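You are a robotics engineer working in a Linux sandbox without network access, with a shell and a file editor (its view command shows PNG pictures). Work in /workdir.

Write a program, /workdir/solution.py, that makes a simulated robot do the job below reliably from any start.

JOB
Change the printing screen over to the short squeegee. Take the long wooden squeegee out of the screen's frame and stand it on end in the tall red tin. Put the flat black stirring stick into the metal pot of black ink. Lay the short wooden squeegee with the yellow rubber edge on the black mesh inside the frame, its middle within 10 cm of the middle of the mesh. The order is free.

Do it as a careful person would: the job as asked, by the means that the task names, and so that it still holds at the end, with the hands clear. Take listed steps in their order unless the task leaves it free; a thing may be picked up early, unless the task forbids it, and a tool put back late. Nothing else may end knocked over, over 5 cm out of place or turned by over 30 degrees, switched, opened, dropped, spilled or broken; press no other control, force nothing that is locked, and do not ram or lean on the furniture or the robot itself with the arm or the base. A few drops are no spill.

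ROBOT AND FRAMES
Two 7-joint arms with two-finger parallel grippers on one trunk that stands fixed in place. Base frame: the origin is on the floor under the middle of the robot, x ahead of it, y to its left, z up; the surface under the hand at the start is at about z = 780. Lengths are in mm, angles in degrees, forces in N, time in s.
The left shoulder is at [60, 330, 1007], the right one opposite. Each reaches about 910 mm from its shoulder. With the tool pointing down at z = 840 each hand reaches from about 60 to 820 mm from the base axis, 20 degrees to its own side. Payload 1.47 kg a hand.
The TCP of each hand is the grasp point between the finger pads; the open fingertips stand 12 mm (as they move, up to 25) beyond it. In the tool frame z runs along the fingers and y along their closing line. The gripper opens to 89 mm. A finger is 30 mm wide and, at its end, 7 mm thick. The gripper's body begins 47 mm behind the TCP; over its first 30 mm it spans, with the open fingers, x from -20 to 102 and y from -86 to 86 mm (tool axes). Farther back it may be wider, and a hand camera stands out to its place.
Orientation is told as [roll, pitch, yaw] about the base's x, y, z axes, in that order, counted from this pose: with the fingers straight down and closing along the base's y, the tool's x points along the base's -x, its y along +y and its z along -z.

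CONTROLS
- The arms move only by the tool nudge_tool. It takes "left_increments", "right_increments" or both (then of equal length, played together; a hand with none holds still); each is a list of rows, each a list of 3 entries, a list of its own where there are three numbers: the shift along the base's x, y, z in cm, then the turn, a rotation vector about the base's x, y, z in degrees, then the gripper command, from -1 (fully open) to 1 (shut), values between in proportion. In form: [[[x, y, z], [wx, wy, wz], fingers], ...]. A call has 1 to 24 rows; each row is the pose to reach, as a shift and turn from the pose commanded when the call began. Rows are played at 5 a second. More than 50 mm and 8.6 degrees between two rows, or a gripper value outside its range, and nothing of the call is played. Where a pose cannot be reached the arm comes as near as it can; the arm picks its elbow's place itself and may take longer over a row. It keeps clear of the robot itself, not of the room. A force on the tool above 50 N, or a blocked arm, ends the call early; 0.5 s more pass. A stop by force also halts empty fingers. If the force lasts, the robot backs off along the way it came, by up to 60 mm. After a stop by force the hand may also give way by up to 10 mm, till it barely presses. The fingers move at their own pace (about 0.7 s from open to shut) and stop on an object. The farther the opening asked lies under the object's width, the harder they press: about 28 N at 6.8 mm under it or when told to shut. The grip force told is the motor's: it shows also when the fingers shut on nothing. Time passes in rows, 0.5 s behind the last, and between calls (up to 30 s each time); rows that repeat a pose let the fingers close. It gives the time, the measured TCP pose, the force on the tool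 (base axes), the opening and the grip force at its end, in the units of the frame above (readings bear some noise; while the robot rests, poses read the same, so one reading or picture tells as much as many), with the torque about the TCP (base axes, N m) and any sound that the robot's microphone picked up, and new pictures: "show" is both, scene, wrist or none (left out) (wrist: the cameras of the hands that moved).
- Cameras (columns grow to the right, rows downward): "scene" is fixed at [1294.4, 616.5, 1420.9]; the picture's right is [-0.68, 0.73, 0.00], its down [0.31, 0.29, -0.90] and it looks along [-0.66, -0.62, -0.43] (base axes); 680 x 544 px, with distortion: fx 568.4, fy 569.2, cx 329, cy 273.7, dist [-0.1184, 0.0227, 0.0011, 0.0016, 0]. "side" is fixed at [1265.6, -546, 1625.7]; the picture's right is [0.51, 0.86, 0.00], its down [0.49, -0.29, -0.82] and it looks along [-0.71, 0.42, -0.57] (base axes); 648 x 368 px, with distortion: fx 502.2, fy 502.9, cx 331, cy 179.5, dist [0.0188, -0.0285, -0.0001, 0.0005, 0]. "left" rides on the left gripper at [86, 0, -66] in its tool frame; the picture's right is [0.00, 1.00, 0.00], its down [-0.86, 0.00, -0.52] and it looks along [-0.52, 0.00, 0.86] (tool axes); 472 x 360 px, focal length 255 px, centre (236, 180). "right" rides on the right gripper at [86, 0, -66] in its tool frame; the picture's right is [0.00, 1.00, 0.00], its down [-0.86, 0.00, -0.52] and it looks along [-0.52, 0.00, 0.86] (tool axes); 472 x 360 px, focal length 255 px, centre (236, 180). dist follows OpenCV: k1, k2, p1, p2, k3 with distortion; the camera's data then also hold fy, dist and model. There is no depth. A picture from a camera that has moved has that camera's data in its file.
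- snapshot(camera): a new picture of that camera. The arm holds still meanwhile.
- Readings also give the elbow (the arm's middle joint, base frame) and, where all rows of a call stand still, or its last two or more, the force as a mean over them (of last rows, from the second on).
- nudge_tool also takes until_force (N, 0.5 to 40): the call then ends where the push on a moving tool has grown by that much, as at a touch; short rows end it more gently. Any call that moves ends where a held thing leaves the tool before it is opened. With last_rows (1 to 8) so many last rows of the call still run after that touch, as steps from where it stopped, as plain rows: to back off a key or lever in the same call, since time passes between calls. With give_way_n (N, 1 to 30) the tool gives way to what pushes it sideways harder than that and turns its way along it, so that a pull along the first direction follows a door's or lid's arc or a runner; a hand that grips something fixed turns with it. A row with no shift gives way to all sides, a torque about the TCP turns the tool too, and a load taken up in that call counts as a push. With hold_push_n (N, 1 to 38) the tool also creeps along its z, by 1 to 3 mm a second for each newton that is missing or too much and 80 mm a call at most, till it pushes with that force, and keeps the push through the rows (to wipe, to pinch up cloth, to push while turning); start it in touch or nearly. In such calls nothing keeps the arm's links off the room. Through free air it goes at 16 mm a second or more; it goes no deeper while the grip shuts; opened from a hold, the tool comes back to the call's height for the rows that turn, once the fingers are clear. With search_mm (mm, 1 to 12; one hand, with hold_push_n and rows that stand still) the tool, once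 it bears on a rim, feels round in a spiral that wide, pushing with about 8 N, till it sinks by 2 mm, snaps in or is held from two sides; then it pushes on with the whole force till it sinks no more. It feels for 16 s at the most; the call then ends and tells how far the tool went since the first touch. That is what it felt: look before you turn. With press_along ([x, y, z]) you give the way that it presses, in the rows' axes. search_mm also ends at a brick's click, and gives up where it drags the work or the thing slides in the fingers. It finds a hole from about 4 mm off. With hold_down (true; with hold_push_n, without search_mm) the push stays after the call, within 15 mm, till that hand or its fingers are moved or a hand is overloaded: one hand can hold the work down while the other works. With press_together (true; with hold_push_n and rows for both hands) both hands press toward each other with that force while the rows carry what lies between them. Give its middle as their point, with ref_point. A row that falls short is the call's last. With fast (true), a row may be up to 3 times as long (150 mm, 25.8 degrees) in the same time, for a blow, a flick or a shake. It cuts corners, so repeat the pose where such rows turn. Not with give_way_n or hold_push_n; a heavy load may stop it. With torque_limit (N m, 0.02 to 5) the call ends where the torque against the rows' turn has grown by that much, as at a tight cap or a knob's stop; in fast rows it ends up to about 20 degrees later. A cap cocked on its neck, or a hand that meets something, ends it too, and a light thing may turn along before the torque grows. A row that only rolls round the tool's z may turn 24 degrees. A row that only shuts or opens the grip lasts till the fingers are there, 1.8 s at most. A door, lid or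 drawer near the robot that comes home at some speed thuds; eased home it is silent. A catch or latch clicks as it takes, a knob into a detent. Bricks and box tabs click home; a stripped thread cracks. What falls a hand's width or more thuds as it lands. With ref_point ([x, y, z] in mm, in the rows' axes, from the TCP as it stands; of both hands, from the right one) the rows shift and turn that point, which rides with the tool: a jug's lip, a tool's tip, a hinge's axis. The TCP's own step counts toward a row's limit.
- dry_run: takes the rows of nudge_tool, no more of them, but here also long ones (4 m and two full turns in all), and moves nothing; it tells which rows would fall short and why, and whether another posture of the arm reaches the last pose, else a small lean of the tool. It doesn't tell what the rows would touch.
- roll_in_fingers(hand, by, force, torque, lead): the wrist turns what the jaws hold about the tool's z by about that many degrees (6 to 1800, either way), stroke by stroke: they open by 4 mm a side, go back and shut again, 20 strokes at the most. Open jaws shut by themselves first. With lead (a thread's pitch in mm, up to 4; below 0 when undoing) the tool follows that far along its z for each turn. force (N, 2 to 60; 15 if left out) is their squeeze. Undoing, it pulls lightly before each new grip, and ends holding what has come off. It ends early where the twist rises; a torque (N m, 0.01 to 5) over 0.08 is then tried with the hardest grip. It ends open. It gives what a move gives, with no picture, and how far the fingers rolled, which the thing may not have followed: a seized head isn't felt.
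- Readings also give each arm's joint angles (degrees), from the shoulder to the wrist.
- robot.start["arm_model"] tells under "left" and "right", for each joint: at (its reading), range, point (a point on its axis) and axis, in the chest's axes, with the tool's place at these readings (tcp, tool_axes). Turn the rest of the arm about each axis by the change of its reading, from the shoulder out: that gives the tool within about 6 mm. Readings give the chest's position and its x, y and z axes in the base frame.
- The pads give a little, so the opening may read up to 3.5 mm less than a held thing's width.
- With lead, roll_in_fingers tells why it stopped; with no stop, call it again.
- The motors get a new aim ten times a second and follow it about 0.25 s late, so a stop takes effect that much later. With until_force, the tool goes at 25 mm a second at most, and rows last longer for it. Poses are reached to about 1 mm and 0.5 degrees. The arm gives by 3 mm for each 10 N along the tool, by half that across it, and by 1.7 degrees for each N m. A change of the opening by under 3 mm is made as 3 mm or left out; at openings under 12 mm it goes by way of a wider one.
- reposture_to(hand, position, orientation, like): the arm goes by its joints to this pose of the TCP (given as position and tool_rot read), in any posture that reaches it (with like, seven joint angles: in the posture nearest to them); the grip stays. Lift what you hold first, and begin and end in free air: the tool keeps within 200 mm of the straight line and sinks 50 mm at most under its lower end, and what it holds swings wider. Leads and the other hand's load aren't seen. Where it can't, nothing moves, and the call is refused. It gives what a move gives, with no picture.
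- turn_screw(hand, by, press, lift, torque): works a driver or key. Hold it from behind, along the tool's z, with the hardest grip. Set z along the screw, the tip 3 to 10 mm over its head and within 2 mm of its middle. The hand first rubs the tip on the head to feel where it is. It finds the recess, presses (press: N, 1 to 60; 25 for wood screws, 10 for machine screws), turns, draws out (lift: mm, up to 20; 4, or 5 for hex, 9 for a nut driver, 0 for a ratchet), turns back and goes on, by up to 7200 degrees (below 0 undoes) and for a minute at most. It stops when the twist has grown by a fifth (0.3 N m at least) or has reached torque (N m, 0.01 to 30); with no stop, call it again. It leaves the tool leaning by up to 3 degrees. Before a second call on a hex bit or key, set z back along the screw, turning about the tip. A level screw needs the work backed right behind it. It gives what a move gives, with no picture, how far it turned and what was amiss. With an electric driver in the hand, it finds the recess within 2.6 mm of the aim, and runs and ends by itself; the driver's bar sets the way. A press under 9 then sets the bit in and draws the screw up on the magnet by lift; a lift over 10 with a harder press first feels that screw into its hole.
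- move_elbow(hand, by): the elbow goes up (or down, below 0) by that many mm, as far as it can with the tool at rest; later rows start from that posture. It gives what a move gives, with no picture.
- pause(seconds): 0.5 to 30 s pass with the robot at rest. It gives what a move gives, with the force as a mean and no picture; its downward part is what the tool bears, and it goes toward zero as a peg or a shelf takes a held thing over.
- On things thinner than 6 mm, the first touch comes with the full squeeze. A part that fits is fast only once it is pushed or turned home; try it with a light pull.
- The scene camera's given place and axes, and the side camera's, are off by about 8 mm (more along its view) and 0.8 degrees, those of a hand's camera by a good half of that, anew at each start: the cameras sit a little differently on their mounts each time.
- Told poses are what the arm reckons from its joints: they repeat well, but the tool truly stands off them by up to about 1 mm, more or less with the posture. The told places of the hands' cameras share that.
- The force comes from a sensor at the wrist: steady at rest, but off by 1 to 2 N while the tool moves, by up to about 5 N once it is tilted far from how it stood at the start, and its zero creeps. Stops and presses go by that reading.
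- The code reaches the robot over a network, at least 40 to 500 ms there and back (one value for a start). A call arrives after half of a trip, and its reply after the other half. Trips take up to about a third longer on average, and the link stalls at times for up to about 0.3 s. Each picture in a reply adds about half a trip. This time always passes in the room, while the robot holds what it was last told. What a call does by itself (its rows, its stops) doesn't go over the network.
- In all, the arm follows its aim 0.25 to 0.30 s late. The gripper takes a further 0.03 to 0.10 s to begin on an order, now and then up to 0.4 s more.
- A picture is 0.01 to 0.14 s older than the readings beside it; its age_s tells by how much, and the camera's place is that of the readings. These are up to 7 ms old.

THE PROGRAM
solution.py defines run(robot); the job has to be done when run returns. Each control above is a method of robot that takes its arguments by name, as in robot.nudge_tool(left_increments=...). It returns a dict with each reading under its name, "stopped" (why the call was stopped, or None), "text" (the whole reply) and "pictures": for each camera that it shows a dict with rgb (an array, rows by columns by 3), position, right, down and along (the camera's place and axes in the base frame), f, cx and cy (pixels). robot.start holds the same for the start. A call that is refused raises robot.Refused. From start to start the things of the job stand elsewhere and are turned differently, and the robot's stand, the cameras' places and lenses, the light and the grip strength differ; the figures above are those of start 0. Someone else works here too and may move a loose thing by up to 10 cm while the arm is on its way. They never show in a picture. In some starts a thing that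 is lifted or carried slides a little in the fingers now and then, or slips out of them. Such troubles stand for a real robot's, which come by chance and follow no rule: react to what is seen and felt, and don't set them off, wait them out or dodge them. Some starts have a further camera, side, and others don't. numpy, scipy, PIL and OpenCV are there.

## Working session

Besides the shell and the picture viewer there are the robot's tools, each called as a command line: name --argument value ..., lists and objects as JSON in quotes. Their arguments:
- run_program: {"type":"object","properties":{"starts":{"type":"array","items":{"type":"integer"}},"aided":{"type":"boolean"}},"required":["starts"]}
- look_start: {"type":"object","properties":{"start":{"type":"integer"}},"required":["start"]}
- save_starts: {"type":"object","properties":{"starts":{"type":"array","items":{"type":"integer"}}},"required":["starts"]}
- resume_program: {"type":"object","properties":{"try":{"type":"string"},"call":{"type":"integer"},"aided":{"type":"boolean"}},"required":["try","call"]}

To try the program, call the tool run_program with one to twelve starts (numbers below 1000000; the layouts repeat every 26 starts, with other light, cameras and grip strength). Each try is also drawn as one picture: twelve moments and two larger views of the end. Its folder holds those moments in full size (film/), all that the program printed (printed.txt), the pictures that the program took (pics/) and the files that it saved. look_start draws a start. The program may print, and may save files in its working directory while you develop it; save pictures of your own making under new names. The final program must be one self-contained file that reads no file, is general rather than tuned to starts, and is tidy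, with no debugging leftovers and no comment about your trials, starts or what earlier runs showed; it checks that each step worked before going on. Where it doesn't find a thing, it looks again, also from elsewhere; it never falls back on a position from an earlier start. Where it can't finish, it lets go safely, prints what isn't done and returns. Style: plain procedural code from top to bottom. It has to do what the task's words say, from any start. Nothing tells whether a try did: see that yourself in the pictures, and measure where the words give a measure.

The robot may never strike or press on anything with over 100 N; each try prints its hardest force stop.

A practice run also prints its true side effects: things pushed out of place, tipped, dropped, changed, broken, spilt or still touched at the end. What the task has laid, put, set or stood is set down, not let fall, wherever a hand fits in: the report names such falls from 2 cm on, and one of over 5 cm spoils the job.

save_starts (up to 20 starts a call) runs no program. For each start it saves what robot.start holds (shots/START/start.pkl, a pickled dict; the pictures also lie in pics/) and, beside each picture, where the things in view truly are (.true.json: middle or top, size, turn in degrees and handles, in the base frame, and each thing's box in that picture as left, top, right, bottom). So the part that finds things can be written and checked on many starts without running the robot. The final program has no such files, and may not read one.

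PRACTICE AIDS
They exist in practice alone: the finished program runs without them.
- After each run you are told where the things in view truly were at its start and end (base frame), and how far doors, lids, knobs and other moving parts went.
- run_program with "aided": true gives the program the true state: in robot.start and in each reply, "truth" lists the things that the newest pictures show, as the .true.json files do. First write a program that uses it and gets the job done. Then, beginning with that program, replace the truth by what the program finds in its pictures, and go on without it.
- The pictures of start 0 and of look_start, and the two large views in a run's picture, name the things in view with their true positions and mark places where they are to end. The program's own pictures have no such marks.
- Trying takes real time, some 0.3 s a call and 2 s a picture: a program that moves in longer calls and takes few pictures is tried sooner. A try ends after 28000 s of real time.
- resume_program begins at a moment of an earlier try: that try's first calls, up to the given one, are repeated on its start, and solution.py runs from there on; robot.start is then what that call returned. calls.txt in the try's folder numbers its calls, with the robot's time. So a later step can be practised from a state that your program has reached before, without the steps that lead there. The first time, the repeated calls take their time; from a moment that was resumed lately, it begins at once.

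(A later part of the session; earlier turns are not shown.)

run_program --starts '[1,2,3,5,6,7,8,9,10,12]' --aided true

```text
start 1: the program ran to its end; ended at 236 s after 148 calls; force stops 0; side effects: none; picture: runs/012_start1/film.png
truly, at the start (base frame, mm): long squeegee middle [584.0, 48.0, 796.0], turned -90.0 degrees; red tool tin middle [246.0, -400.0, 865.0], turned 7.0 degrees; black ink stirrer middle [310.0, 100.0, 783.0], turned -90.0 degrees; black ink pot middle [411.0, 167.0, 823.0], turned 89.0 degrees; short squeegee middle [324.0, -95.0, 790.0], turned -90.0 degrees; screen mesh top [760.0, 48.0, 786.0], turned -90.0 degrees
truly, at the end (base frame, mm): long squeegee middle [243.0, -401.0, 931.0], turned 8.0 degrees; red tool tin middle [246.0, -400.0, 865.0], turned 7.0 degrees; black ink stirrer middle [437.0, 182.0, 859.0], turned -151.0 degrees; black ink pot middle [410.0, 166.0, 823.0], turned 89.0 degrees; short squeegee middle [760.0, 44.0, 796.0], turned -30.0 degrees; screen mesh top [760.0, 48.0, 786.0], turned -90.0 degrees
truly, parts that move: printing screen turns from 0 (shut) to 100 (open) degrees: -0 at the start, -0 to -0 on the way, -0 at the end; middle wing screw turns from 0 (shut) to 180 (open) degrees: 0 at the start, 0 to 0 on the way, 0 at the end; left wing screw turns from 0 (shut) to 180 (open) degrees: 0 at the start, 0 to 0 on the way, 0 at the end; right wing screw turns from 0 (shut) to 180 (open) degrees: 0 at the start, 0 to 0 on the way, 0 at the end
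All three things are in their places.

start 2: the program ran to its end; ended at 238 s after 143 calls; force stops 0; side effects: none; picture: runs/012_start2/film.png
truly, at the start (base frame, mm): long squeegee middle [634.0, 48.0, 796.0], turned -90.0 degrees; red tool tin middle [308.0, -467.0, 865.0], turned 151.0 degrees; black ink stirrer middle [366.0, 123.0, 783.0], turned -95.0 degrees; black ink pot middle [460.0, 68.0, 823.0], turned 94.0 degrees; short squeegee middle [374.0, -95.0, 790.0], turned -90.0 degrees; screen mesh top [810.0, 48.0, 786.0], turned -90.0 degrees
truly, at the end (base frame, mm): long squeegee middle [305.0, -470.0, 931.0], turned -175.0 degrees; red tool tin middle [308.0, -467.0, 865.0], turned 151.0 degrees; black ink stirrer middle [490.0, 77.0, 859.0], turned -165.0 degrees; black ink pot middle [460.0, 68.0, 823.0], turned 95.0 degrees; short squeegee middle [771.0, 58.0, 796.0], turned -30.0 degrees; screen mesh top [810.0, 48.0, 786.0], turned -90.0 degrees
truly, parts that move: printing screen turns from 0 (shut) to 100 (open) degrees: -0 at the start, -0 to -0 on the way, -0 at the end; middle wing screw turns from 0 (shut) to 180 (open) degrees: 0 at the start, 0 to 0 on the way, 0 at the end; left wing screw turns from 0 (shut) to 180 (open) degrees: 0 at the start, 0 to 0 on the way, 0 at the end; right wing screw turns from 0 (shut) to 180 (open) degrees: 0 at the start, 0 to 0 on the way, 0 at the end
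All three things are in their places.

start 3: the program ran to its end; ended at 260 s after 143 calls; force stops 0; side effects: none; picture: runs/012_start3/film.png
truly, at the start (base frame, mm): long squeegee middle [584.0, 48.0, 796.0], turned -90.0 degrees; red tool tin middle [362.0, -310.0, 865.0], turned -169.0 degrees; black ink stirrer middle [412.0, -51.0, 783.0], turned -89.0 degrees; black ink pot middle [410.0, 129.0, 823.0], turned -54.0 degrees; short squeegee middle [324.0, -95.0, 790.0], turned -90.0 degrees; screen mesh top [760.0, 48.0, 786.0], turned -90.0 degrees; black rag middle [534.0, -300.0, 789.0], its own corners [[465.0, -353.0, 780.0], [600.0, -358.0, 780.0], [606.0, -234.0, 780.0], [452.0, -236.0, 784.0]], 74% lying open
truly, at the end (base frame, mm): long squeegee middle [363.0, -310.0, 931.0], turned -138.0 degrees; red tool tin middle [362.0, -310.0, 865.0], turned -169.0 degrees; black ink stirrer middle [419.0, 157.0, 860.0], turned -111.0 degrees; black ink pot middle [408.0, 127.0, 823.0], turned -53.0 degrees; short squeegee middle [760.0, 44.0, 796.0], turned -30.0 degrees; screen mesh top [760.0, 48.0, 786.0], turned -90.0 degrees
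truly, parts that move: printing screen turns from 0 (shut) to 100 (open) degrees: -0 at the start, -0 to -0 on the way, -0 at the end; middle wing screw turns from 0 (shut) to 180 (open) degrees: 0 at the start, 0 to 0 on the way, 0 at the end; left wing screw turns from 0 (shut) to 180 (open) degrees: 0 at the start, 0 to 0 on the way, 0 at the end; right wing screw turns from 0 (shut) to 180 (open) degrees: 0 at the start, 0 to 0 on the way, 0 at the end
All three things are in their places.

start 5: the program ran to its end; ended at 248 s after 142 calls; force stops 0; side effects: none; picture: runs/012_start5/film.png
truly, at the start (base frame, mm): long squeegee middle [634.0, 48.0, 796.0], turned -90.0 degrees; red tool tin middle [419.0, -443.0, 865.0], turned 151.0 degrees; black ink stirrer middle [309.0, 232.0, 783.0], turned -69.0 degrees; black ink pot middle [460.0, 152.0, 823.0], turned 43.0 degrees; short squeegee middle [374.0, -95.0, 790.0], turned -90.0 degrees; screen mesh top [810.0, 48.0, 786.0], turned -90.0 degrees
truly, at the end (base frame, mm): long squeegee middle [417.0, -445.0, 931.0], turned -176.0 degrees; red tool tin middle [419.0, -443.0, 865.0], turned 151.0 degrees; black ink stirrer middle [438.0, 174.0, 859.0], turned -45.0 degrees; black ink pot middle [460.0, 152.0, 823.0], turned 43.0 degrees; short squeegee middle [772.0, 58.0, 796.0], turned -30.0 degrees; screen mesh top [810.0, 48.0, 786.0], turned -90.0 degrees
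truly, parts that move: printing screen turns from 0 (shut) to 100 (open) degrees: -0 at the start, -0 to -0 on the way, -0 at the end; middle wing screw turns from 0 (shut) to 180 (open) degrees: 0 at the start, 0 to 0 on the way, 0 at the end; left wing screw turns from 0 (shut) to 180 (open) degrees: 0 at the start, 0 to 0 on the way, 0 at the end; right wing screw turns from 0 (shut) to 180 (open) degrees: 0 at the start, 0 to 0 on the way, 0 at the end
All three things are in their places.

start 6: the program ran to its end; ended at 329 s after 179 calls; force stops 0; side effects: none; picture: runs/012_start6/film.png
truly, at the start (base frame, mm): long squeegee middle [584.0, 98.0, 796.0], turned -90.0 degrees; red tool tin middle [366.0, -408.0, 865.0], turned 12.0 degrees; black ink stirrer middle [232.0, 71.0, 783.0], turned -85.0 degrees; black ink pot middle [378.0, 323.0, 823.0], turned -47.0 degrees; short squeegee middle [324.0, -45.0, 790.0], turned -90.0 degrees; screen mesh top [760.0, 98.0, 786.0], turned -90.0 degrees
truly, at the end (base frame, mm): long squeegee middle [364.0, -408.0, 931.0], turned 16.0 degrees; red tool tin middle [366.0, -408.0, 865.0], turned 12.0 degrees; black ink stirrer middle [394.0, 348.0, 860.0], turned -121.0 degrees; black ink pot middle [377.0, 321.0, 823.0], turned -48.0 degrees; short squeegee middle [761.0, 94.0, 796.0], turned -45.0 degrees; screen mesh top [760.0, 98.0, 786.0], turned -90.0 degrees
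truly, parts that move: printing screen turns from 0 (shut) to 100 (open) degrees: -0 at the start, -0 to -0 on the way, -0 at the end; middle wing screw turns from 0 (shut) to 180 (open) degrees: 0 at the start, 0 to 0 on the way, 0 at the end; left wing screw turns from 0 (shut) to 180 (open) degrees: 0 at the start, 0 to 0 on the way, 0 at the end; right wing screw turns from 0 (shut) to 180 (open) degrees: 0 at the start, 0 to 0 on the way, 0 at the end
Setback: the hand with the short squeegee was stopped.
All three things are in their places.

start 7: the program ran to its end; ended at 224 s after 143 calls; force stops 0; side effects: none; picture: runs/012_start7/film.png
truly, at the start (base frame, mm): long squeegee middle [584.0, -2.0, 796.0], turned -90.0 degrees; red tool tin middle [253.0, -436.0, 865.0], turned 125.0 degrees; black ink stirrer middle [349.0, 131.0, 783.0], turned -171.0 degrees; black ink pot middle [375.0, 223.0, 823.0], turned -91.0 degrees; short squeegee middle [324.0, -145.0, 790.0], turned -90.0 degrees; screen mesh top [760.0, -2.0, 786.0], turned -90.0 degrees
truly, at the end (base frame, mm): long squeegee middle [254.0, -438.0, 931.0], turned 158.0 degrees; red tool tin middle [253.0, -436.0, 865.0], turned 125.0 degrees; black ink stirrer middle [346.0, 230.0, 860.0], turned -16.0 degrees; black ink pot middle [378.0, 222.0, 823.0], turned -90.0 degrees; short squeegee middle [761.0, -8.0, 796.0], turned -135.0 degrees; screen mesh top [760.0, -2.0, 786.0], turned -90.0 degrees
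truly, parts that move: printing screen turns from 0 (shut) to 100 (open) degrees: -0 at the start, -0 to -0 on the way, -0 at the end; middle wing screw turns from 0 (shut) to 180 (open) degrees: 0 at the start, 0 to 0 on the way, 0 at the end; right wing screw turns from 0 (shut) to 180 (open) degrees: 0 at the start, 0 to 0 on the way, 0 at the end; left wing screw turns from 0 (shut) to 180 (open) degrees: 0 at the start, 0 to 0 on the way, 0 at the end
All three things are in their places.

start 8: the program ran to its end; ended at 289 s after 180 calls; force stops 0; side effects: none; picture: runs/012_start8/film.png
truly, at the start (base frame, mm): long squeegee middle [634.0, 48.0, 796.0], turned -90.0 degrees; red tool tin middle [354.0, -381.0, 865.0], turned -100.0 degrees; black ink stirrer middle [483.0, -52.0, 783.0], turned 81.0 degrees; black ink pot middle [460.0, 163.0, 823.0], turned 124.0 degrees; short squeegee middle [374.0, -95.0, 790.0], turned -90.0 degrees; screen mesh top [810.0, 48.0, 786.0], turned -90.0 degrees
truly, at the end (base frame, mm): long squeegee middle [352.0, -382.0, 931.0], turned -82.0 degrees; red tool tin middle [354.0, -381.0, 865.0], turned -100.0 degrees; black ink stirrer middle [433.0, 177.0, 860.0], turned -30.0 degrees; black ink pot middle [461.0, 162.0, 823.0], turned 125.0 degrees; short squeegee middle [772.0, 66.0, 796.0], turned -30.0 degrees; screen mesh top [810.0, 48.0, 786.0], turned -90.0 degrees
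truly, parts that move: printing screen turns from 0 (shut) to 100 (open) degrees: -0 at the start, -0 to -0 on the way, -0 at the end; middle wing screw turns from 0 (shut) to 180 (open) degrees: 0 at the start, 0 to 0 on the way, 0 at the end; left wing screw turns from 0 (shut) to 180 (open) degrees: 0 at the start, 0 to 0 on the way, 0 at the end; right wing screw turns from 0 (shut) to 180 (open) degrees: 0 at the start, 0 to 0 on the way, 0 at the end
Setback: the stirring stick has moved.
All three things are in their places.

start 9: the program ran to its end; ended at 335 s after 186 calls; force stops 0; side effects: none; picture: runs/012_start9/film.png
truly, at the start (base frame, mm): long squeegee middle [634.0, 48.0, 796.0], turned -90.0 degrees; red tool tin middle [363.0, -402.0, 865.0], turned -25.0 degrees; black ink stirrer middle [268.0, 195.0, 783.0], turned -85.0 degrees; black ink pot middle [457.0, 310.0, 823.0], turned 66.0 degrees; short squeegee middle [374.0, -95.0, 790.0], turned -90.0 degrees; screen mesh top [810.0, 48.0, 786.0], turned -90.0 degrees
truly, at the end (base frame, mm): long squeegee middle [363.0, -404.0, 931.0], turned -22.0 degrees; red tool tin middle [363.0, -402.0, 865.0], turned -25.0 degrees; black ink stirrer middle [477.0, 286.0, 859.0], turned -48.0 degrees; black ink pot middle [457.0, 310.0, 823.0], turned 66.0 degrees; short squeegee middle [774.0, 56.0, 796.0], turned -30.0 degrees; screen mesh top [810.0, 48.0, 786.0], turned -90.0 degrees
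truly, parts that move: printing screen turns from 0 (shut) to 100 (open) degrees: -0 at the start, -0 to -0 on the way, -0 at the end; right wing screw turns from 0 (shut) to 180 (open) degrees: 0 at the start, 0 to 0 on the way, 0 at the end; middle wing screw turns from 0 (shut) to 180 (open) degrees: 0 at the start, 0 to 0 on the way, 0 at the end; left wing screw turns from 0 (shut) to 180 (open) degrees: 0 at the start, 0 to 0 on the way, 0 at the end
Setback: the long squeegee has slipped out of the hand.
All three things are in their places.

start 10: the program ran to its end; ended at 230 s after 144 calls; force stops 0; side effects: none; picture: runs/012_start10/film.png
truly, at the start (base frame, mm): long squeegee middle [684.0, -2.0, 796.0], turned -90.0 degrees; red tool tin middle [473.0, -436.0, 865.0], turned -141.0 degrees; black ink stirrer middle [320.0, 17.0, 783.0], turned -92.0 degrees; black ink pot middle [520.0, 258.0, 823.0], turned 151.0 degrees; short squeegee middle [424.0, -145.0, 790.0], turned -90.0 degrees; screen mesh top [860.0, -2.0, 786.0], turned -90.0 degrees
truly, at the end (base frame, mm): long squeegee middle [471.0, -437.0, 931.0], turned -121.0 degrees; red tool tin middle [473.0, -436.0, 865.0], turned -141.0 degrees; black ink stirrer middle [542.0, 280.0, 859.0], turned -136.0 degrees; black ink pot middle [520.0, 258.0, 823.0], turned 151.0 degrees; short squeegee middle [823.0, 9.0, 796.0], turned -30.0 degrees; screen mesh top [860.0, -2.0, 786.0], turned -90.0 degrees
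truly, parts that move: printing screen turns from 0 (shut) to 100 (open) degrees: -0 at the start, -0 to -0 on the way, -0 at the end; middle wing screw turns from 0 (shut) to 180 (open) degrees: 0 at the start, 0 to 0 on the way, 0 at the end; left wing screw turns from 0 (shut) to 180 (open) degrees: 0 at the start, 0 to 0 on the way, 0 at the end; right wing screw turns from 0 (shut) to 180 (open) degrees: 0 at the start, 0 to 0 on the way, 0 at the end
All three things are in their places.

start 12: the program ran to its end; ended at 230 s after 145 calls; force stops 0; side effects: none; picture: runs/012_start12/film.png
truly, at the start (base frame, mm): long squeegee middle [634.0, -2.0, 796.0], turned -90.0 degrees; red tool tin middle [408.0, -426.0, 865.0], turned -25.0 degrees; black ink stirrer middle [470.0, -159.0, 783.0], turned 76.0 degrees; black ink pot middle [473.0, 141.0, 823.0], turned -60.0 degrees; short squeegee middle [374.0, -145.0, 790.0], turned -90.0 degrees; screen mesh top [810.0, -2.0, 786.0], turned -90.0 degrees
truly, at the end (base frame, mm): long squeegee middle [406.0, -428.0, 931.0], turned -104.0 degrees; red tool tin middle [408.0, -426.0, 865.0], turned -25.0 degrees; black ink stirrer middle [444.0, 127.0, 859.0], turned 26.0 degrees; black ink pot middle [473.0, 140.0, 823.0], turned -60.0 degrees; short squeegee middle [810.0, 4.0, 796.0], turned -150.0 degrees; screen mesh top [810.0, -2.0, 786.0], turned -90.0 degrees
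truly, parts that move: printing screen turns from 0 (shut) to 100 (open) degrees: -0 at the start, -0 to -0 on the way, -0 at the end; middle wing screw turns from 0 (shut) to 180 (open) degrees: 0 at the start, 0 to 0 on the way, 0 at the end; right wing screw turns from 0 (shut) to 180 (open) degrees: 0 at the start, 0 to 0 on the way, 0 at the end
All three things are in their places.
```

```bash
cd /workdir; for s in 6 8 9; do echo == $s; grep -B4 -A5 "PRINT Setback" runs/012_start$s/log.txt | sed -E 's/ q \[[^]]*\]//; s/ +/ /g; s/\[ /[/g' | cut -c1-260; done; grep -h "MOVED" runs/012*/log.txt | grep -E "\|(tin|pot)" | sed -E 's/ q \[[^]]*\]//; s/ +/ /g' | cut -c1-220 | head -5
```

```text
== 6
91 173.5 nudge l [324.9 -37.3 798.3] [0.2 29.9 90.2] Fz 0.6 w 88.8 STOP stopped in row 11 (left hand): touch EXTRA {'stopped in row 11 (left hand)': "the force on the tool changed by as much as was asked; the commanded pose now lies on the row's line, as far a
92 174.6 nudge l [325.6 -37.1 802.3] [-0.3 29.9 89.9] Fz -0.2 w 88.8 
93 176.6 nudge l [325.6 -37. 802.4] [-0.2 29.9 89.9] Fz -0.2 w 82.8 
94 179.2 nudge l [325.6 -36.6 901.5] [-0.4 29.9 90. ] Fz -0.4 w 23.8 STOP stopped in row 10 (left hand): the held thing left the tool |short [354. -45. 790.] y-89.0 t84 [774.0, 806.0] inhand [-48.3 -27.7 101. ] SHIFT EXTRA {'stopped in row 10 (left hand)': 'th
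PRINT Setback: the hand with the short squeegee was stopped.
95 180.3 nudge l [325.4 -36.7 901.6] [-0.4 29.9 89.9] Fz -0.5 w 0.0 
96 181.6 nudge l [325.5 -36.7 920. ] [-0.5 30. 89.9] Fz -0.2 w 4.0 
97 183.9 nudge l [325.6 -36.6 919.7] [-0.4 29.9 89.9] Fz 0.0 w 88.8 
98 185.1 nudge r [220.1 -619.7 1259.4] [0. 10. 120.] Fz 0.2 w 88.8 
99 186.8 nudge r [220.1 -619.7 1259.4] [0. 10. 120.] Fz 0.0 w 88.8 
== 8
LOCATE stick [28] True [483.5 -53.2 80.6] err [0.5 -1.2 -0.4] 0.90 0.71 0.55 0.39 0.77 0.68 0.90 0.2s
115 186.7 nudge l [472.7 -116.8 840.8] [0.1 10. -99.3] Fz -0.1 w 35.9 |stick [478. -48. 784.] y81.0 t0 [780.0, 787.0] MOVED
116 snap left #29
LOCATE stick [29] True [464.7 -39.5 79.2] err [4.7 -4.5 0.2] 0.30 0.54 0.85 0.34 0.34 0.62 0.12 0.2s
PRINT Setback: the stirring stick has moved.
117 187.8 nudge l [472.8 -116.6 840.9] [0.1 9.9 -99.2] Fz 0.0 w 35.9 |stick [414. -1. 783.] y69.0 t0 [780.0, 787.0] MOVED
118 189.9 nudge l [472.9 -116.9 920.4] [0.1 9.9 -99.2] Fz -0.1 w 35.9 
119 191.7 nudge l [472.8 -116.7 920.2] [0.1 9.9 -99.2] Fz -0.1 w 88.8 
120 192.5 nudge r [220.8 -619.5 1259.9] [-0.1 9.9 120. ] Fz 0.0 w 88.8 
121 193.9 nudge r [220.8 -619.5 1259.9] [-0.1 9.9 120. ] Fz 0.0 w 88.8 
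== 9
51 96.7 nudge r [635. -66.1 805.2] [0. 42. -89.7] Fz 1.3 w 88.8 STOP stopped in row 11 (right hand): touch EXTRA {'stopped in row 11 (right hand)': "the force on the tool changed by as much as was asked; the commanded pose now lies on the row's line, as far al
52 97.8 nudge r [633.8 -67.2 808.6] [-0.1 42. -90.2] Fz 0.5 w 88.8 
53 100.0 nudge r [634. -67.1 808.5] [-0.2 42. -90.3] Fz 0.5 w 82.8 
54 103.4 nudge r [633.2 -35.9 941.5] [0. 41.9 -90. ] Fz 0.3 w 2.0 STOP stopped in row 13 (right hand): the held thing left the tool |long [646. 47. 796.] y-92.0 t84 [780.0, 813.0] inhand [-35.5 12.8 163.7] SHIFT EXTRA {'stopped in row 13 (right hand)': 'the he
PRINT Setback: the long squeegee has slipped out of the hand.
55 104.5 nudge l [220. 620.1 1260.1] [-0.1 9.9 -120. ] Fz 0.0 w 88.8 
56 106.1 nudge l [220. 620.1 1260.1] [-0.1 9.9 -120. ] Fz 0.0 w 88.8 
57 107.1 nudge r [633.2 -35.9 941.5] [0.1 42. -90. ] Fz 0.4 w 0.0 
58 109.6 nudge r [633.1 -35.9 941.6] [0.1 42. -90. ] Fz 0.4 w 88.8 
59 110.6 repos l [220.1 620. 1260.1] [-0.1 9.9 -120. ] Fz 0.1 w 88.8 
132 241.0 nudge l [433.1 171.8 926.9] [ 0. -50.1 60.2] Fz 0.5 w 20.7 STOP stopped in row 15 (left hand): touch |stick [421. 151. 865.] y-120.0 t49 [787.0, 943.0] inhand [62.9 0.2 21.2] SHIFT |pot [408. 127. 823.] y-53.0 
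133 209.7 nudge l [324.8 234.5 941.3] [ 0.1 -12. 165. ] Fz 0.1 w 19.6 STOP stopped in row 17 (left hand): touch |stick [351. 227. 866.] y-15.0 t50 [787.0, 945.0] inhand [42.3 0.3 68. ] |pot [378. 222. 823.] y-90.0 t0 [78
```

```bash
cd /workdir && python3 dev/replay.py hold,stands,locate '012_*'
```

```text
('hold', 'long', 1) 10 mean [  0.6    0.31  -3.39   0.76 -14.52] min [ -0.93  -0.9   -7.3    0.7  -21.33] max [ 2.06  1.75 -0.71  0.79 -9.04]
('hold', 'long', 2) 14 mean [  0.08   0.46  -0.3    0.75 -16.63] min [ -1.85  -1.15  -5.91   0.68 -21.71] max [ 2.3   1.47  3.25  0.81 -9.79]
('hold', 'short', 1) 20 mean [-0.33 -0.16 -1.21  0.81 68.86] min [-1.91 -1.97 -7.92  0.72 57.61] max [ 1.7   2.09  0.59  0.91 76.04]
('hold', 'stick', 1) 10 mean [-0.62 -0.05  2.36  0.74 70.77] min [-8.16 -2.   -4.47  0.64 45.57] max [ 6.13  5.19  5.81  0.87 90.96]
('hold', 'stick', 2) 16 mean [-0.5  -0.51  1.6   0.83 69.78] min [-7.55 -2.97 -0.37  0.63 49.03] max [ 3.22  1.11  5.09  0.94 90.01]
('locate', 'frame', 3) 10 mean [-0.75 -2.27 -1.68  0.45  0.32] min [-2.64 -6.21 -1.94  0.41  0.27] max [ 0.49  6.57 -1.49  0.5   0.41]
('locate', 'long', 1) 33 mean [ 0.46 -0.25  0.24  0.77  0.68] min [-1.12 -1.39  0.07  0.73  0.6 ] max [1.83 0.94 0.54 0.8  0.76]
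('locate', 'long', 2) 1 mean [1.25 0.65 0.12 0.65 0.52] min [1.25 0.65 0.12 0.65 0.52] max [1.25 0.65 0.12 0.65 0.52]
('locate', 'long', 3) 10 mean [0.23 0.44 0.01 0.7  0.55] min [-1.51 -1.56 -0.2   0.65  0.52] max [1.56 1.81 0.14 0.72 0.57]
('locate', 'pot', 1) 10 mean [0.4  0.41 0.   0.74 0.19] min [-1.44 -1.03  0.    0.61  0.15] max [3.27 1.8  0.   0.84 0.26]
('locate', 'pot', 2) 17 mean [-0.05  0.08  0.    0.77  0.19] min [-1.36 -1.87  0.    0.63  0.14] max [3.05 2.43 0.   0.83 0.24]
('locate', 'pot', 3) 10 mean [-0.2   0.3   0.    0.79  0.2 ] min [-1.29 -1.64  0.    0.75  0.14] max [0.65 1.37 0.   0.83 0.35]
('locate', 'short', 1) 43 mean [0.29 0.87 0.01 0.73 0.54] min [-0.8  -1.13 -0.52  0.62  0.44] max [1.67 1.86 0.87 0.86 0.67]
('locate', 'short', 2) 1 mean [-0.92  0.95 -0.16  0.46  0.31] min [-0.92  0.95 -0.16  0.46  0.31] max [-0.92  0.95 -0.16  0.46  0.31]
('locate', 'short', 3) 10 mean [0.37 1.14 0.12 0.59 0.46] min [-0.3  -0.17 -0.05  0.56  0.43] max [1.27 2.26 0.29 0.62 0.49]
('locate', 'stick', 1) 33 mean [0.2  0.38 0.01 0.81 0.68] min [-3.47 -5.51 -0.76  0.71  0.59] max [2.45 2.36 0.63 0.9  0.79]
('locate', 'stick', 2) 1 mean [-0.77  0.53 -0.26  0.63  0.55] min [-0.77  0.53 -0.26  0.63  0.55] max [-0.77  0.53 -0.26  0.63  0.55]
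('locate', 'stick', 3) 10 mean [ 0.03 -0.38 -0.04  0.72  0.62] min [-1.16 -1.56 -0.39  0.68  0.57] max [1.74 0.58 0.49 0.77 0.66]
('locate', 'tin', 1) 10 mean [-0.16  0.04  0.41  0.6   0.25] min [-3.04 -1.99 -0.95  0.49  0.19] max [1.59 2.5  1.61 0.67 0.41]
('locate', 'tin', 2) 15 mean [-0.32 -0.23  0.8   0.63  0.3 ] min [-1.94 -2.14 -0.35  0.57  0.22] max [1.53 1.57 2.81 0.68 0.37]
('locate', 'tin', 3) 10 mean [-0.07 -0.04  0.29  0.68  0.28] min [-1.11 -1.57 -0.24  0.56  0.2 ] max [1.36 1.16 1.05 0.73 0.34]
('stands', 'long', False) 1 mean [0.45] min [0.45] max [0.45]
('stands', 'long', True) 10 mean [0.72] min [0.64] max [0.8]
('stands', 'stick', False) 1 mean [0.52] min [0.52] max [0.52]
('stands', 'stick', True) 10 mean [0.74] min [0.56] max [0.92]
```

```bash
cd /workdir && cat dev/build.sh && wc -l parts/*.py && cat parts/10_head.py parts/20_arm.py
```

```text
#!/bin/bash
cd /workdir
python3 - "$@" <<'P'
import sys,glob
s='\n'.join(open(p).read() for p in sorted(glob.glob('parts/*.py')))
for a in sys.argv[1:]: s+=open('dev/'+a+'.py').read()
open('solution.py','w').write(s)
P
python3 -m py_compile solution.py && wc -l solution.py
  106 parts/10_head.py
  303 parts/20_arm.py
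  117 parts/30_see.py
  227 parts/40_find.py
   81 parts/50_look.py
  268 parts/60_jobs.py
  100 parts/70_run.py
 1202 total
"""Change a printing screen over to the short squeegee.

Lengths are in mm and angles in degrees, in the robot's base frame.  The hand cameras are
calibrated on the table, the things are found by fitting their known shapes to the pictures,
and every move is checked against a coarse model of the arms and of what stands on the table.
"""
import cv2
import numpy as np
from scipy.optimize import least_squares
from scipy.spatial.transform import Rotation

HANDS = ("left", "right")
UP = np.array([0.0, 0.0, 1.0])
FINGERS_DOWN = np.diag([-1.0, 1.0, -1.0])
WIDE_OPEN = 89.0
CAMERA_PLACE, CAMERA_TILT = np.array([86.0, 0.0, -66.0]), 31.0

# First looks of the left hand (the right one mirrors them): x, y, heading, slant, distance.
SURVEY = [(420, 400, 0, 5, 470), (400, 300, 70, -15, 490), (380, 150, -30, -25, 520), (420, 50, -90, 10, 450),
          (450, 0, -10, 5, 460), (760, 0, -25, 22, 560)]
WORK_PLACE = ((600, -50), (430, 620))    # its middle, and how far it reaches along x and y
MOST_TRIES = 6

TITLE = {"long": "long squeegee", "short": "short squeegee", "stick": "stirring stick",
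         "tin": "red tin", "pot": "ink pot", "frame": "screen"}
TARGET = {"long": "tin", "short": "frame", "stick": "pot"}

# Sizes of the things.
LENGTH = {"long": 295.0, "short": 150.0, "stick": 200.0}
WIDTH = {"long": 82.0, "short": 82.0, "stick": 21.0}
THICKNESS = {"long": 24.0, "short": 24.0, "stick": 7.0}
TIN_SIDE, TIN_CORNER, TIN_HEIGHT = 102.0, 17.0, 170.0
POT_RADIUS, POT_HEIGHT = 47.0, 85.0
FRAME_LENGTH, FRAME_WIDTH, FRAME_BAR, FRAME_HEIGHT = 588.0, 520.0, 35.0, 37.0
MESH_HEIGHT = 6.0
CLUTTER_HEIGHT = 260.0

now = {}        # the newest readings
arms = {}       # for each hand: its joints, its commanded pose and opening, what it holds
world = {}      # for each thing that has been found: x, y, heading
table = {"z": 780.0}
missed = []     # grasps that did not work


class Setback(Exception):
    """A step did not work out; the job is to be looked at and taken up again."""


# ---------------------------------------------------------------- geometry

def heading(angle):
    """Level unit vector(s) at this angle."""
    a = np.radians(angle)
    return np.stack([np.cos(a), np.sin(a), np.zeros_like(a)], -1)


def turn(axis, angle):
    return Rotation.from_rotvec(np.radians(angle) * np.asarray(axis, float)).as_matrix()


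def pose_in(frame, pose):
    """A pose (place, axes) as seen from another."""
    return (pose[0] - frame[0]) @ frame[1], frame[1].T @ pose[1]


def pose_from(frame, pose):
    return frame[0] + frame[1] @ pose[0], frame[1] @ pose[1]


def raised(pose, by):
    return pose[0] + by * UP, pose[1]


def tool_axes(angle, lean):
    """Fingers down, the camera on the side of this heading, the tips leaning toward it."""
    u, a = heading(angle), np.radians(lean)
    z = u * np.sin(a) - UP * np.cos(a)
    x = u * np.cos(a) + UP * np.sin(a)
    return np.column_stack([x, np.cross(z, x), z])


def tip_reach(opening):
    """How far the fingertips stand beyond the TCP at this opening."""
    return np.sqrt(56.0 ** 2 - ((opening - 17.0) / 2) ** 2) - 31.0


def place_of(name, height=0.0):
    return np.array([world[name][0], world[name][1], table["z"] + height])


def away_from_robot():
    """The frame's long direction, from its near bar to its hinges."""
    u = heading(world["frame"][2])
    return u * np.sign(u @ place_of("frame"))


def in_frame(point):
    """Whether a point lies over the mesh."""
    d = np.asarray(point)[:2] - world["frame"][:2]
    along, across = d @ heading(world["frame"][2])[:2], d @ heading(world["frame"][2] + 90)[:2]
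    return abs(along) < FRAME_LENGTH / 2 - FRAME_BAR and abs(across) < FRAME_WIDTH / 2 - FRAME_BAR


def floor_under(point):
    return table["z"] + (MESH_HEIGHT if "frame" in world and in_frame(point) else 0.0)


# ---------------------------------------------------------------- arm model

def read_arm_models(start):
    axes, origin = np.array(start["chest axes"], float).T, np.array(start["chest position"], float)
    for hand in HANDS:
        model = start["arm_model"][hand]
        joint_axes = np.array(model["axis"]) @ axes.T
        arms[hand] = {
            "at": np.array(model["at"]),
            "low": np.array(model["range"])[:, 0],
            "high": np.array(model["range"])[:, 1],
            "points": np.array(model["point"]) @ axes.T + origin,
            "axes": joint_axes / np.linalg.norm(joint_axes, axis=1, keepdims=True),
            "tcp": axes @ model["tcp"] + origin,
            "tool": Rotation.from_matrix(axes @ np.array(model["tool_axes"]).T).as_matrix(),
            "opening": WIDE_OPEN,
            "held": None,
            "load": np.zeros((0, 4)),
            "planned": [],
            "aim": measured_pose(hand),
            "mount": np.zeros(6),
        }


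def forward(hand, q):
    """For rows of joint angles: the joints' and the TCP's places, the tool's axes, the joints' axes."""
    arm, q = arms[hand], np.atleast_2d(q)
    rot, shift = np.tile(np.eye(3), (len(q), 1, 1)), np.zeros((len(q), 3))
    points, axes = np.zeros((len(q), 8, 3)), np.zeros((len(q), 7, 3))
    for j in range(7):
        points[:, j], axes[:, j] = rot @ arm["points"][j] + shift, rot @ arm["axes"][j]
        a = np.radians(q[:, j] - arm["at"][j])[:, None, None]
        k = np.cross(np.eye(3), arm["axes"][j])
        rot = rot @ (np.eye(3) + np.sin(a) * k + (1 - np.cos(a)) * (k @ k))
        shift = points[:, j] - rot @ arm["points"][j]
    points[:, 7] = rot @ arm["tcp"] + shift
    return points, rot @ arm["tool"], axes


def inverse(hand, position, axes, q, rounds):
    """Joint angles for rows of poses, from these seeds on, with the elbow kept up."""
    arm, q = arms[hand], np.array(q, float)
    for k in range(rounds):
        points, tool, joint_axes = forward(hand, q)
        error = np.hstack([(position - points[:, 7]) / 300,
                           Rotation.from_matrix(axes @ tool.transpose(0, 2, 1)).as_rotvec()])
        jac_t = np.concatenate([np.cross(joint_axes, points[:, 7:] - points[:, :7]) / 300, joint_axes], 2)
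        jac = jac_t.transpose(0, 2, 1)
        pull = np.maximum(arm["low"] + 15 - q, 0) - np.maximum(q - arm["high"] + 15, 0)
        pull[:, 2] -= 0.6 * q[:, 2]
        pull = np.radians(pull)[..., None] * (0.5 if k < rounds - 5 else 0.0)
        step = jac_t @ np.linalg.solve(jac @ jac_t + 1e-3 * np.eye(6), error[..., None] - jac @ pull) + pull
        step = np.degrees(step[..., 0])
        step /= np.maximum(1, abs(step).max(1, keepdims=True) / 20)
        q = np.clip(q + step, arm["low"] + 3, arm["high"] - 3)
    return q, np.linalg.norm(error, axis=1) < 0.004


def hand_spheres(opening):
    """The gripper as spheres (x, y, z, radius) in the tool frame; the first 24 are the fingers' ends."""
    tip, half = tip_reach(opening), opening / 2
    spheres = [(x, s * (half + 4.5), tip - back, 5.5)
               for s in (-1, 1) for x in (-10, 0, 10) for back in (5, 15, 25, 35)]
    spheres += [(0, s * (half + out), tip - back, 12) for s in (-1, 1) for out, back in ((9, 49), (18, 63), (27, 77))]
    spheres += [(x, y, -61, 14) for x in (-12, 12) for y in (-36, -12, 12, 36)]
    spheres += [(0, y, z, 34) for y in (-18, 18) for z in (-88, -120)]
    spheres += [(-42, 0, -100, 25), (88, 0, -72, 23), (58, 0, -102, 12), (0, 0, -160, 48), (0, 0, -205, 44),
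                (0, 0, -247, 46)]
    return np.array(spheres, float)


def arm_spheres(hand, q, opening, load):
    """Centres and radii of the upper arm (3), the forearm (6), the hand and its load, for rows of joint angles."""
    points, tool, axes = forward(hand, q)
    shoulder, upper, elbow, wrist, tcp = (points[:, j] for j in (1, 2, 3, 5, 7))
    forearm = axes[:, 4] * np.sign(np.sum(axes[:, 4] * (wrist - elbow), 1, keepdims=True))
    links = [(shoulder + upper) / 2, upper, elbow] + [wrist - forearm * s for s in (330, 265, 200, 135, 70, 0)]
    own = np.vstack([hand_spheres(opening), load])
    centres = np.concatenate([np.stack(links, 1), tcp[:, None] + own[:, :3] @ tool.transpose(0, 2, 1)], 1)
    return centres, np.concatenate([[75, 75, 75, 62, 55, 55, 58, 68, 68], own[:, 3]])


def block_distance(points, blocks):
    """Distance from points to the nearest upright block (x, y, heading, half length, half width, rounding, top)."""
    nearest = np.full(points.shape[:-1], 1e3)
    for x, y, angle, half_u, half_v, rounding, top in blocks:
        u = heading(angle)
        dx, dy = points[..., 0] - x, points[..., 1] - y
        a, b = abs(dx * u[0] + dy * u[1]) - half_u + rounding, abs(dy * u[0] - dx * u[1]) - half_v + rounding
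        side = np.hypot(np.maximum(a, 0), np.maximum(b, 0)) + np.minimum(np.maximum(a, b), 0) - rounding
        over = points[..., 2] - top
        gap = np.hypot(np.maximum(side, 0), np.maximum(over, 0)) + np.minimum(np.maximum(side, over), 0)
        nearest = np.minimum(nearest, gap)
    return nearest


def obstacles(but=()):
    """What is known to stand on the table, as upright blocks."""
    z, blocks = table["z"], []
    if "frame" not in world:
        return [(700, 0, 0, 500, 1200, 0, z + CLUTTER_HEIGHT)]
    for name, (x, y, angle) in world.items():
        if name in but:
            continue
        if name == "frame":
            for a, out, half in ((0, FRAME_LENGTH, FRAME_WIDTH), (90, FRAME_WIDTH, FRAME_LENGTH)):
                for side in (-1, 1):
                    bar = place_of(name) + side * heading(angle + a) * (out - FRAME_BAR) / 2
                    blocks.append((bar[0], bar[1], angle + a, FRAME_BAR / 2, half / 2, 0, z + FRAME_HEIGHT))
        elif name == "tin":
            blocks.append((x, y, angle, TIN_SIDE / 2 + 4, TIN_SIDE / 2 + 4, TIN_CORNER, z + TIN_HEIGHT + 4))
        elif name == "pot":
            blocks.append((x, y, 0, POT_RADIUS + 3, POT_RADIUS + 3, POT_RADIUS + 3, z + POT_HEIGHT + 3))
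        elif name == "long in tin":
            blocks.append((x, y, 0, 70, 70, 70, z + LENGTH["long"] + 15))
        elif name == "stick in pot":
            blocks.append((x, y, 0, 110, 110, 110, z + LENGTH["stick"] + 10))
        else:
            top = floor_under((x, y)) + THICKNESS[name] + 2
            blocks.append((x, y, angle, LENGTH[name] / 2, WIDTH[name] / 2 + 3, 0, top))
    return blocks


def clutter():
    """The table beside and behind the frame, where tall things may stand."""
    if "frame" not in world:
        return []
    angle, top = world["frame"][2], table["z"] + CLUTTER_HEIGHT
    middle, u, v = place_of("frame"), away_from_robot(), heading(angle + 90)
    beside = [middle + 230 * u + side * (FRAME_WIDTH / 2 + 590) * v for side in (-1, 1)]
    behind = middle + (FRAME_LENGTH / 2 + 470) * u
    return [(p[0], p[1], angle, 500, 500, 0, top) for p in beside + [behind]]


def clearance(hand, q, opening, load, but=()):
    """For rows of joint angles: the least gap to anything known, and the least gap to the clutter."""
    other = HANDS[hand == "left"]
    centres, radii = arm_spheres(hand, q, opening, load)
    trunk = [(*arms[h]["points"][0][:2], 0, r, r, r, arms[h]["points"][0][2] + r) for h, r in ((hand, 75), (other, 105))]
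    mast = [(-90, 0, 0, 60, 60, 60, 2000)]
    gap = block_distance(centres, obstacles(but) + mast)
    gap[:, 3:] = np.minimum(gap[:, 3:], block_distance(centres[:, 3:], trunk))
    rigid = np.ones(len(radii), bool)
    rigid[9:33] = False
    rigid[len(radii) - len(load):] = False
    gap[:, rigid] = np.minimum(gap[:, rigid], centres[:, rigid, 2] - table["z"] - MESH_HEIGHT)
    for j in range(2):
        gap[:, 8:] = np.minimum(gap[:, 8:], np.linalg.norm(centres[:, 8:] - centres[:, j:j + 1], axis=2) - radii[j])
    far_centres, far_radii = arm_spheres(other, [joint_angles(other), *arms[other]["planned"]],
                                         arms[other]["opening"], arms[other]["load"])
    big = far_radii > 15
    for centre, radius in zip(far_centres[:, big].reshape(-1, 3), np.tile(far_radii[big], len(far_centres))):
        gap = np.minimum(gap, np.linalg.norm(centres - centre, axis=2) - radius - 45)
    return (gap - radii).min(1), (block_distance(centres, clutter()) - radii).min(1)


def strain(q):
    """How near rows of joint angles are to a limit or to a posture that the arm follows badly."""
    low = np.array([-135, -85, -35, 35, -110, 22, -135])
    high = np.array([135, 85, 35, 163, 110, 150, 135])
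    return (np.maximum(low - q, 0) + np.maximum(q - high, 0)).sum(-1) + 0.03 * abs(q[..., 4]) + 0.03 * abs(q[..., 6])


def rate_routes(hand, routes, opening, load=np.zeros((0, 4)), but=()):
    """For routes (lists of equally many poses): the joint angles along each, and a cost (inf if it can't be done)."""
    positions = np.array([[p for p, _ in route] for route in routes])
    axes = np.array([[a for _, a in route] for route in routes])
    arm, count, steps = arms[hand], len(routes), len(routes[0])
    reach = positions[:, 0] - 200 * axes[:, 0, :, 2] - arm["points"][0]
    seeds = np.tile([0.0, 0, 0, 100, 0, 80, 0], (2, count, 1))
    seeds[:, :, 0] = np.degrees(np.arctan2(reach[:, 1], reach[:, 0])) * np.sign(arm["axes"][0][2])
    seeds[:, :, 6] = [[-80], [80]]
    q, cost, path = seeds.reshape(-1, 7), np.zeros(2 * count), []
    for k in range(steps):
        q, reached = inverse(hand, np.tile(positions[:, k], (2, 1)), np.tile(axes[:, k], (2, 1, 1)), q, 20 if k else 45)
        gap, gap_to_clutter = clearance(hand, q, opening, load, but)
        here = strain(q) + 2 * np.maximum(15 - gap, 0) + 0.3 * np.maximum(-gap_to_clutter, 0)
        if k:
            here += np.maximum(abs(q - path[-1]).max(1) - 45, 0)
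        cost = np.maximum(cost, np.where(reached & (gap > 0), here, np.inf))
        path.append(q)
    path, cost = np.stack(path, 1).reshape(2, count, steps, 7), cost.reshape(2, count)
    return path[cost.argmin(0), np.arange(count)], cost.min(0)


# ---------------------------------------------------------------- moving

def note(reply):
    now.update({key: value for key, value in reply.items() if key.startswith(HANDS)})
    return reply


def measured_pose(hand):
    axes = Rotation.from_euler("xyz", now[hand + "_tool_rot"], degrees=True).as_matrix() @ FINGERS_DOWN
    return np.array(now[hand + "_position"], float), axes


def joint_angles(hand):
    return np.array(now[hand + "_joint angles"], float)


def nudge(robot, hand, poses, **options):
    """Play these poses as rows; tells whether the call was stopped."""
    arm = arms[hand]
    position, axes = arm["aim"]
    fingers = 1.0 if arm["held"] else float(np.clip(1 - 2 * arm["opening"] / WIDE_OPEN, -1, 1))
    rows = [[((p - position) / 10).tolist(), Rotation.from_matrix(a @ axes.T).as_rotvec(degrees=True).tolist(), fingers]
            for p, a in poses]
    reply = note(robot.nudge_tool(**{hand + "_increments": rows}, **options))
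    stopped = bool(reply["stopped"]) or np.linalg.norm(measured_pose(hand)[0] - poses[-1][0]) > 6
    arm["aim"] = measured_pose(hand) if stopped else poses[-1]
    return stopped


def glide(robot, hand, poses, step=25.0, **options):
    """Go along straight lines through these poses; tells whether something stopped the hand."""
    rows, (position, axes) = [], arms[hand]["aim"]
    for goal, goal_axes in poses:
        spin = Rotation.from_matrix(goal_axes @ axes.T).as_rotvec()
        count = int(max(np.linalg.norm(goal - position) / step, np.degrees(np.linalg.norm(spin)) / 4)) + 1
        rows += [(position + (goal - position) * t, Rotation.from_rotvec(spin * t).as_matrix() @ axes)
                 for t in np.arange(1, count + 1) / count]
        position, axes = goal, goal_axes
    return any(nudge(robot, hand, rows[k:k + 24], **options) for k in range(0, len(rows), 24))


def shift(robot, hand, by, step=25.0, **options):
    position, axes = arms[hand]["aim"]
    return glide(robot, hand, [(position + by, axes)], step, **options)


def set_fingers(robot, hand, opening):
    arms[hand].update(opening=opening, held=None, load=np.zeros((0, 4)))
    nudge(robot, hand, [arms[hand]["aim"]] * 4)


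def joint_path(hand, goal):
    """Postures to go through by straight joint moves, so that the arm keeps clear and its load upright."""
    arm, start = arms[hand], joint_angles(hand)
    direct, t = (start + goal) / 2, np.linspace(0, 1, 11)[:, None]
    via, chance = direct, np.random.default_rng(0)
    for count, spread in ((0, 0), (120, 1.2), (70, 0.5), (70, 0.25)):
        steps = chance.normal(size=(count, 7)) * [25, 25, 8, 25, 25, 30, 30] * np.linspace(0.2, 1, count)[:, None]
        vias = np.clip(via + np.vstack([np.zeros(7), steps * spread]), arm["low"] + 5, arm["high"] - 5)
        q = np.concatenate([start + t * (vias[:, None] - start), vias[:, None] + t * (goal - vias[:, None])], 1)
        points, tool, _ = forward(hand, q.reshape(-1, 7))
        gaps = (*clearance(hand, q.reshape(-1, 7), arm["opening"], arm["load"]), points[:, 7, 2])
        gap, gap_to_clutter, height = (g.reshape(len(vias), -1) for g in gaps)
        wanted = [min(*g[0, [0, -1]], most) for g, most in ((gap, 35), (gap_to_clutter, 15), (height, 1e4))]
        lack = (np.maximum(wanted[0] - gap.min(1), 0) + 0.4 * np.maximum(wanted[1] - gap_to_clutter.min(1), 0)
                + 0.2 * np.maximum(wanted[2] - 15 - height.min(1), 0))
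        if len(arm["load"]):
            up = tool[:, 2].reshape(len(vias), -1, 3)
            even = np.linspace(up[0, 0], up[0, -1], up.shape[1])
            lack += 30 * np.maximum(np.linalg.norm(up - even, axis=2).max(1) - 0.25, 0)
            lack += 0.05 * np.maximum(height.max(1) - height[0, [0, -1]].max() - 30, 0)
        best = np.argmin(lack + 0.03 * np.linalg.norm(vias - direct, axis=1))
        via = vias[best]
        if count == 0 and lack[best] < 3:
            return [goal]
    if gap[best].min() < min(wanted[0] - 3, 0):
        raise Setback("no clear way for the %s arm" % hand)
    return [via, goal]


def travel(robot, hand, goal):
    """Bring the arm into this posture through free air."""
    if abs(goal - joint_angles(hand)).max() < 1:
        return
    for corner in joint_path(hand, goal):
        start = joint_angles(hand)
        hops = int((abs(corner - start) / [45, 35, 45, 45, 60, 50, 90]).max()) + 1
        for k in range(1, hops + 1):
            q = start + (corner - start) * k / hops
            points, tool, _ = forward(hand, q)
            angles = Rotation.from_matrix(tool[0] @ FINGERS_DOWN).as_euler("xyz", degrees=True)
            try:
                reply = note(robot.reposture_to(hand=hand, position=points[0, 7].tolist(),
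                                                orientation=angles.tolist(), like=q.tolist()))
            except robot.Refused:
                raise Setback("the %s arm refused a move" % hand)
            if reply["stopped"]:
                arms[hand]["aim"] = measured_pose(hand)
                raise Setback("the %s arm was stopped on its way" % hand)
            arms[hand]["aim"] = points[0, 7], tool[0]


def go_to_best(robot, hand, poses, extra_cost=0.0, but=()):
    """Travel to the easiest of these poses."""
    path, cost = rate_routes(hand, [[pose] for pose in poses], arms[hand]["opening"], arms[hand]["load"], but)
    cost = cost + extra_cost + 0.03 * abs(path[:, 0] - joint_angles(hand)).sum(1)
    if not np.isfinite(cost.min()):
        raise Setback("the %s hand can't get there" % hand)
    travel(robot, hand, path[cost.argmin(), 0])


def park(robot, hand):
    """Put the hand high up at its own side."""
    side = np.sign(arms[hand]["points"][0][1])
    goal = (np.array([220.0, side * 620, table["z"] + 480]), tool_axes(side * 60, 10))
    go_to_best(robot, hand, [goal])
```

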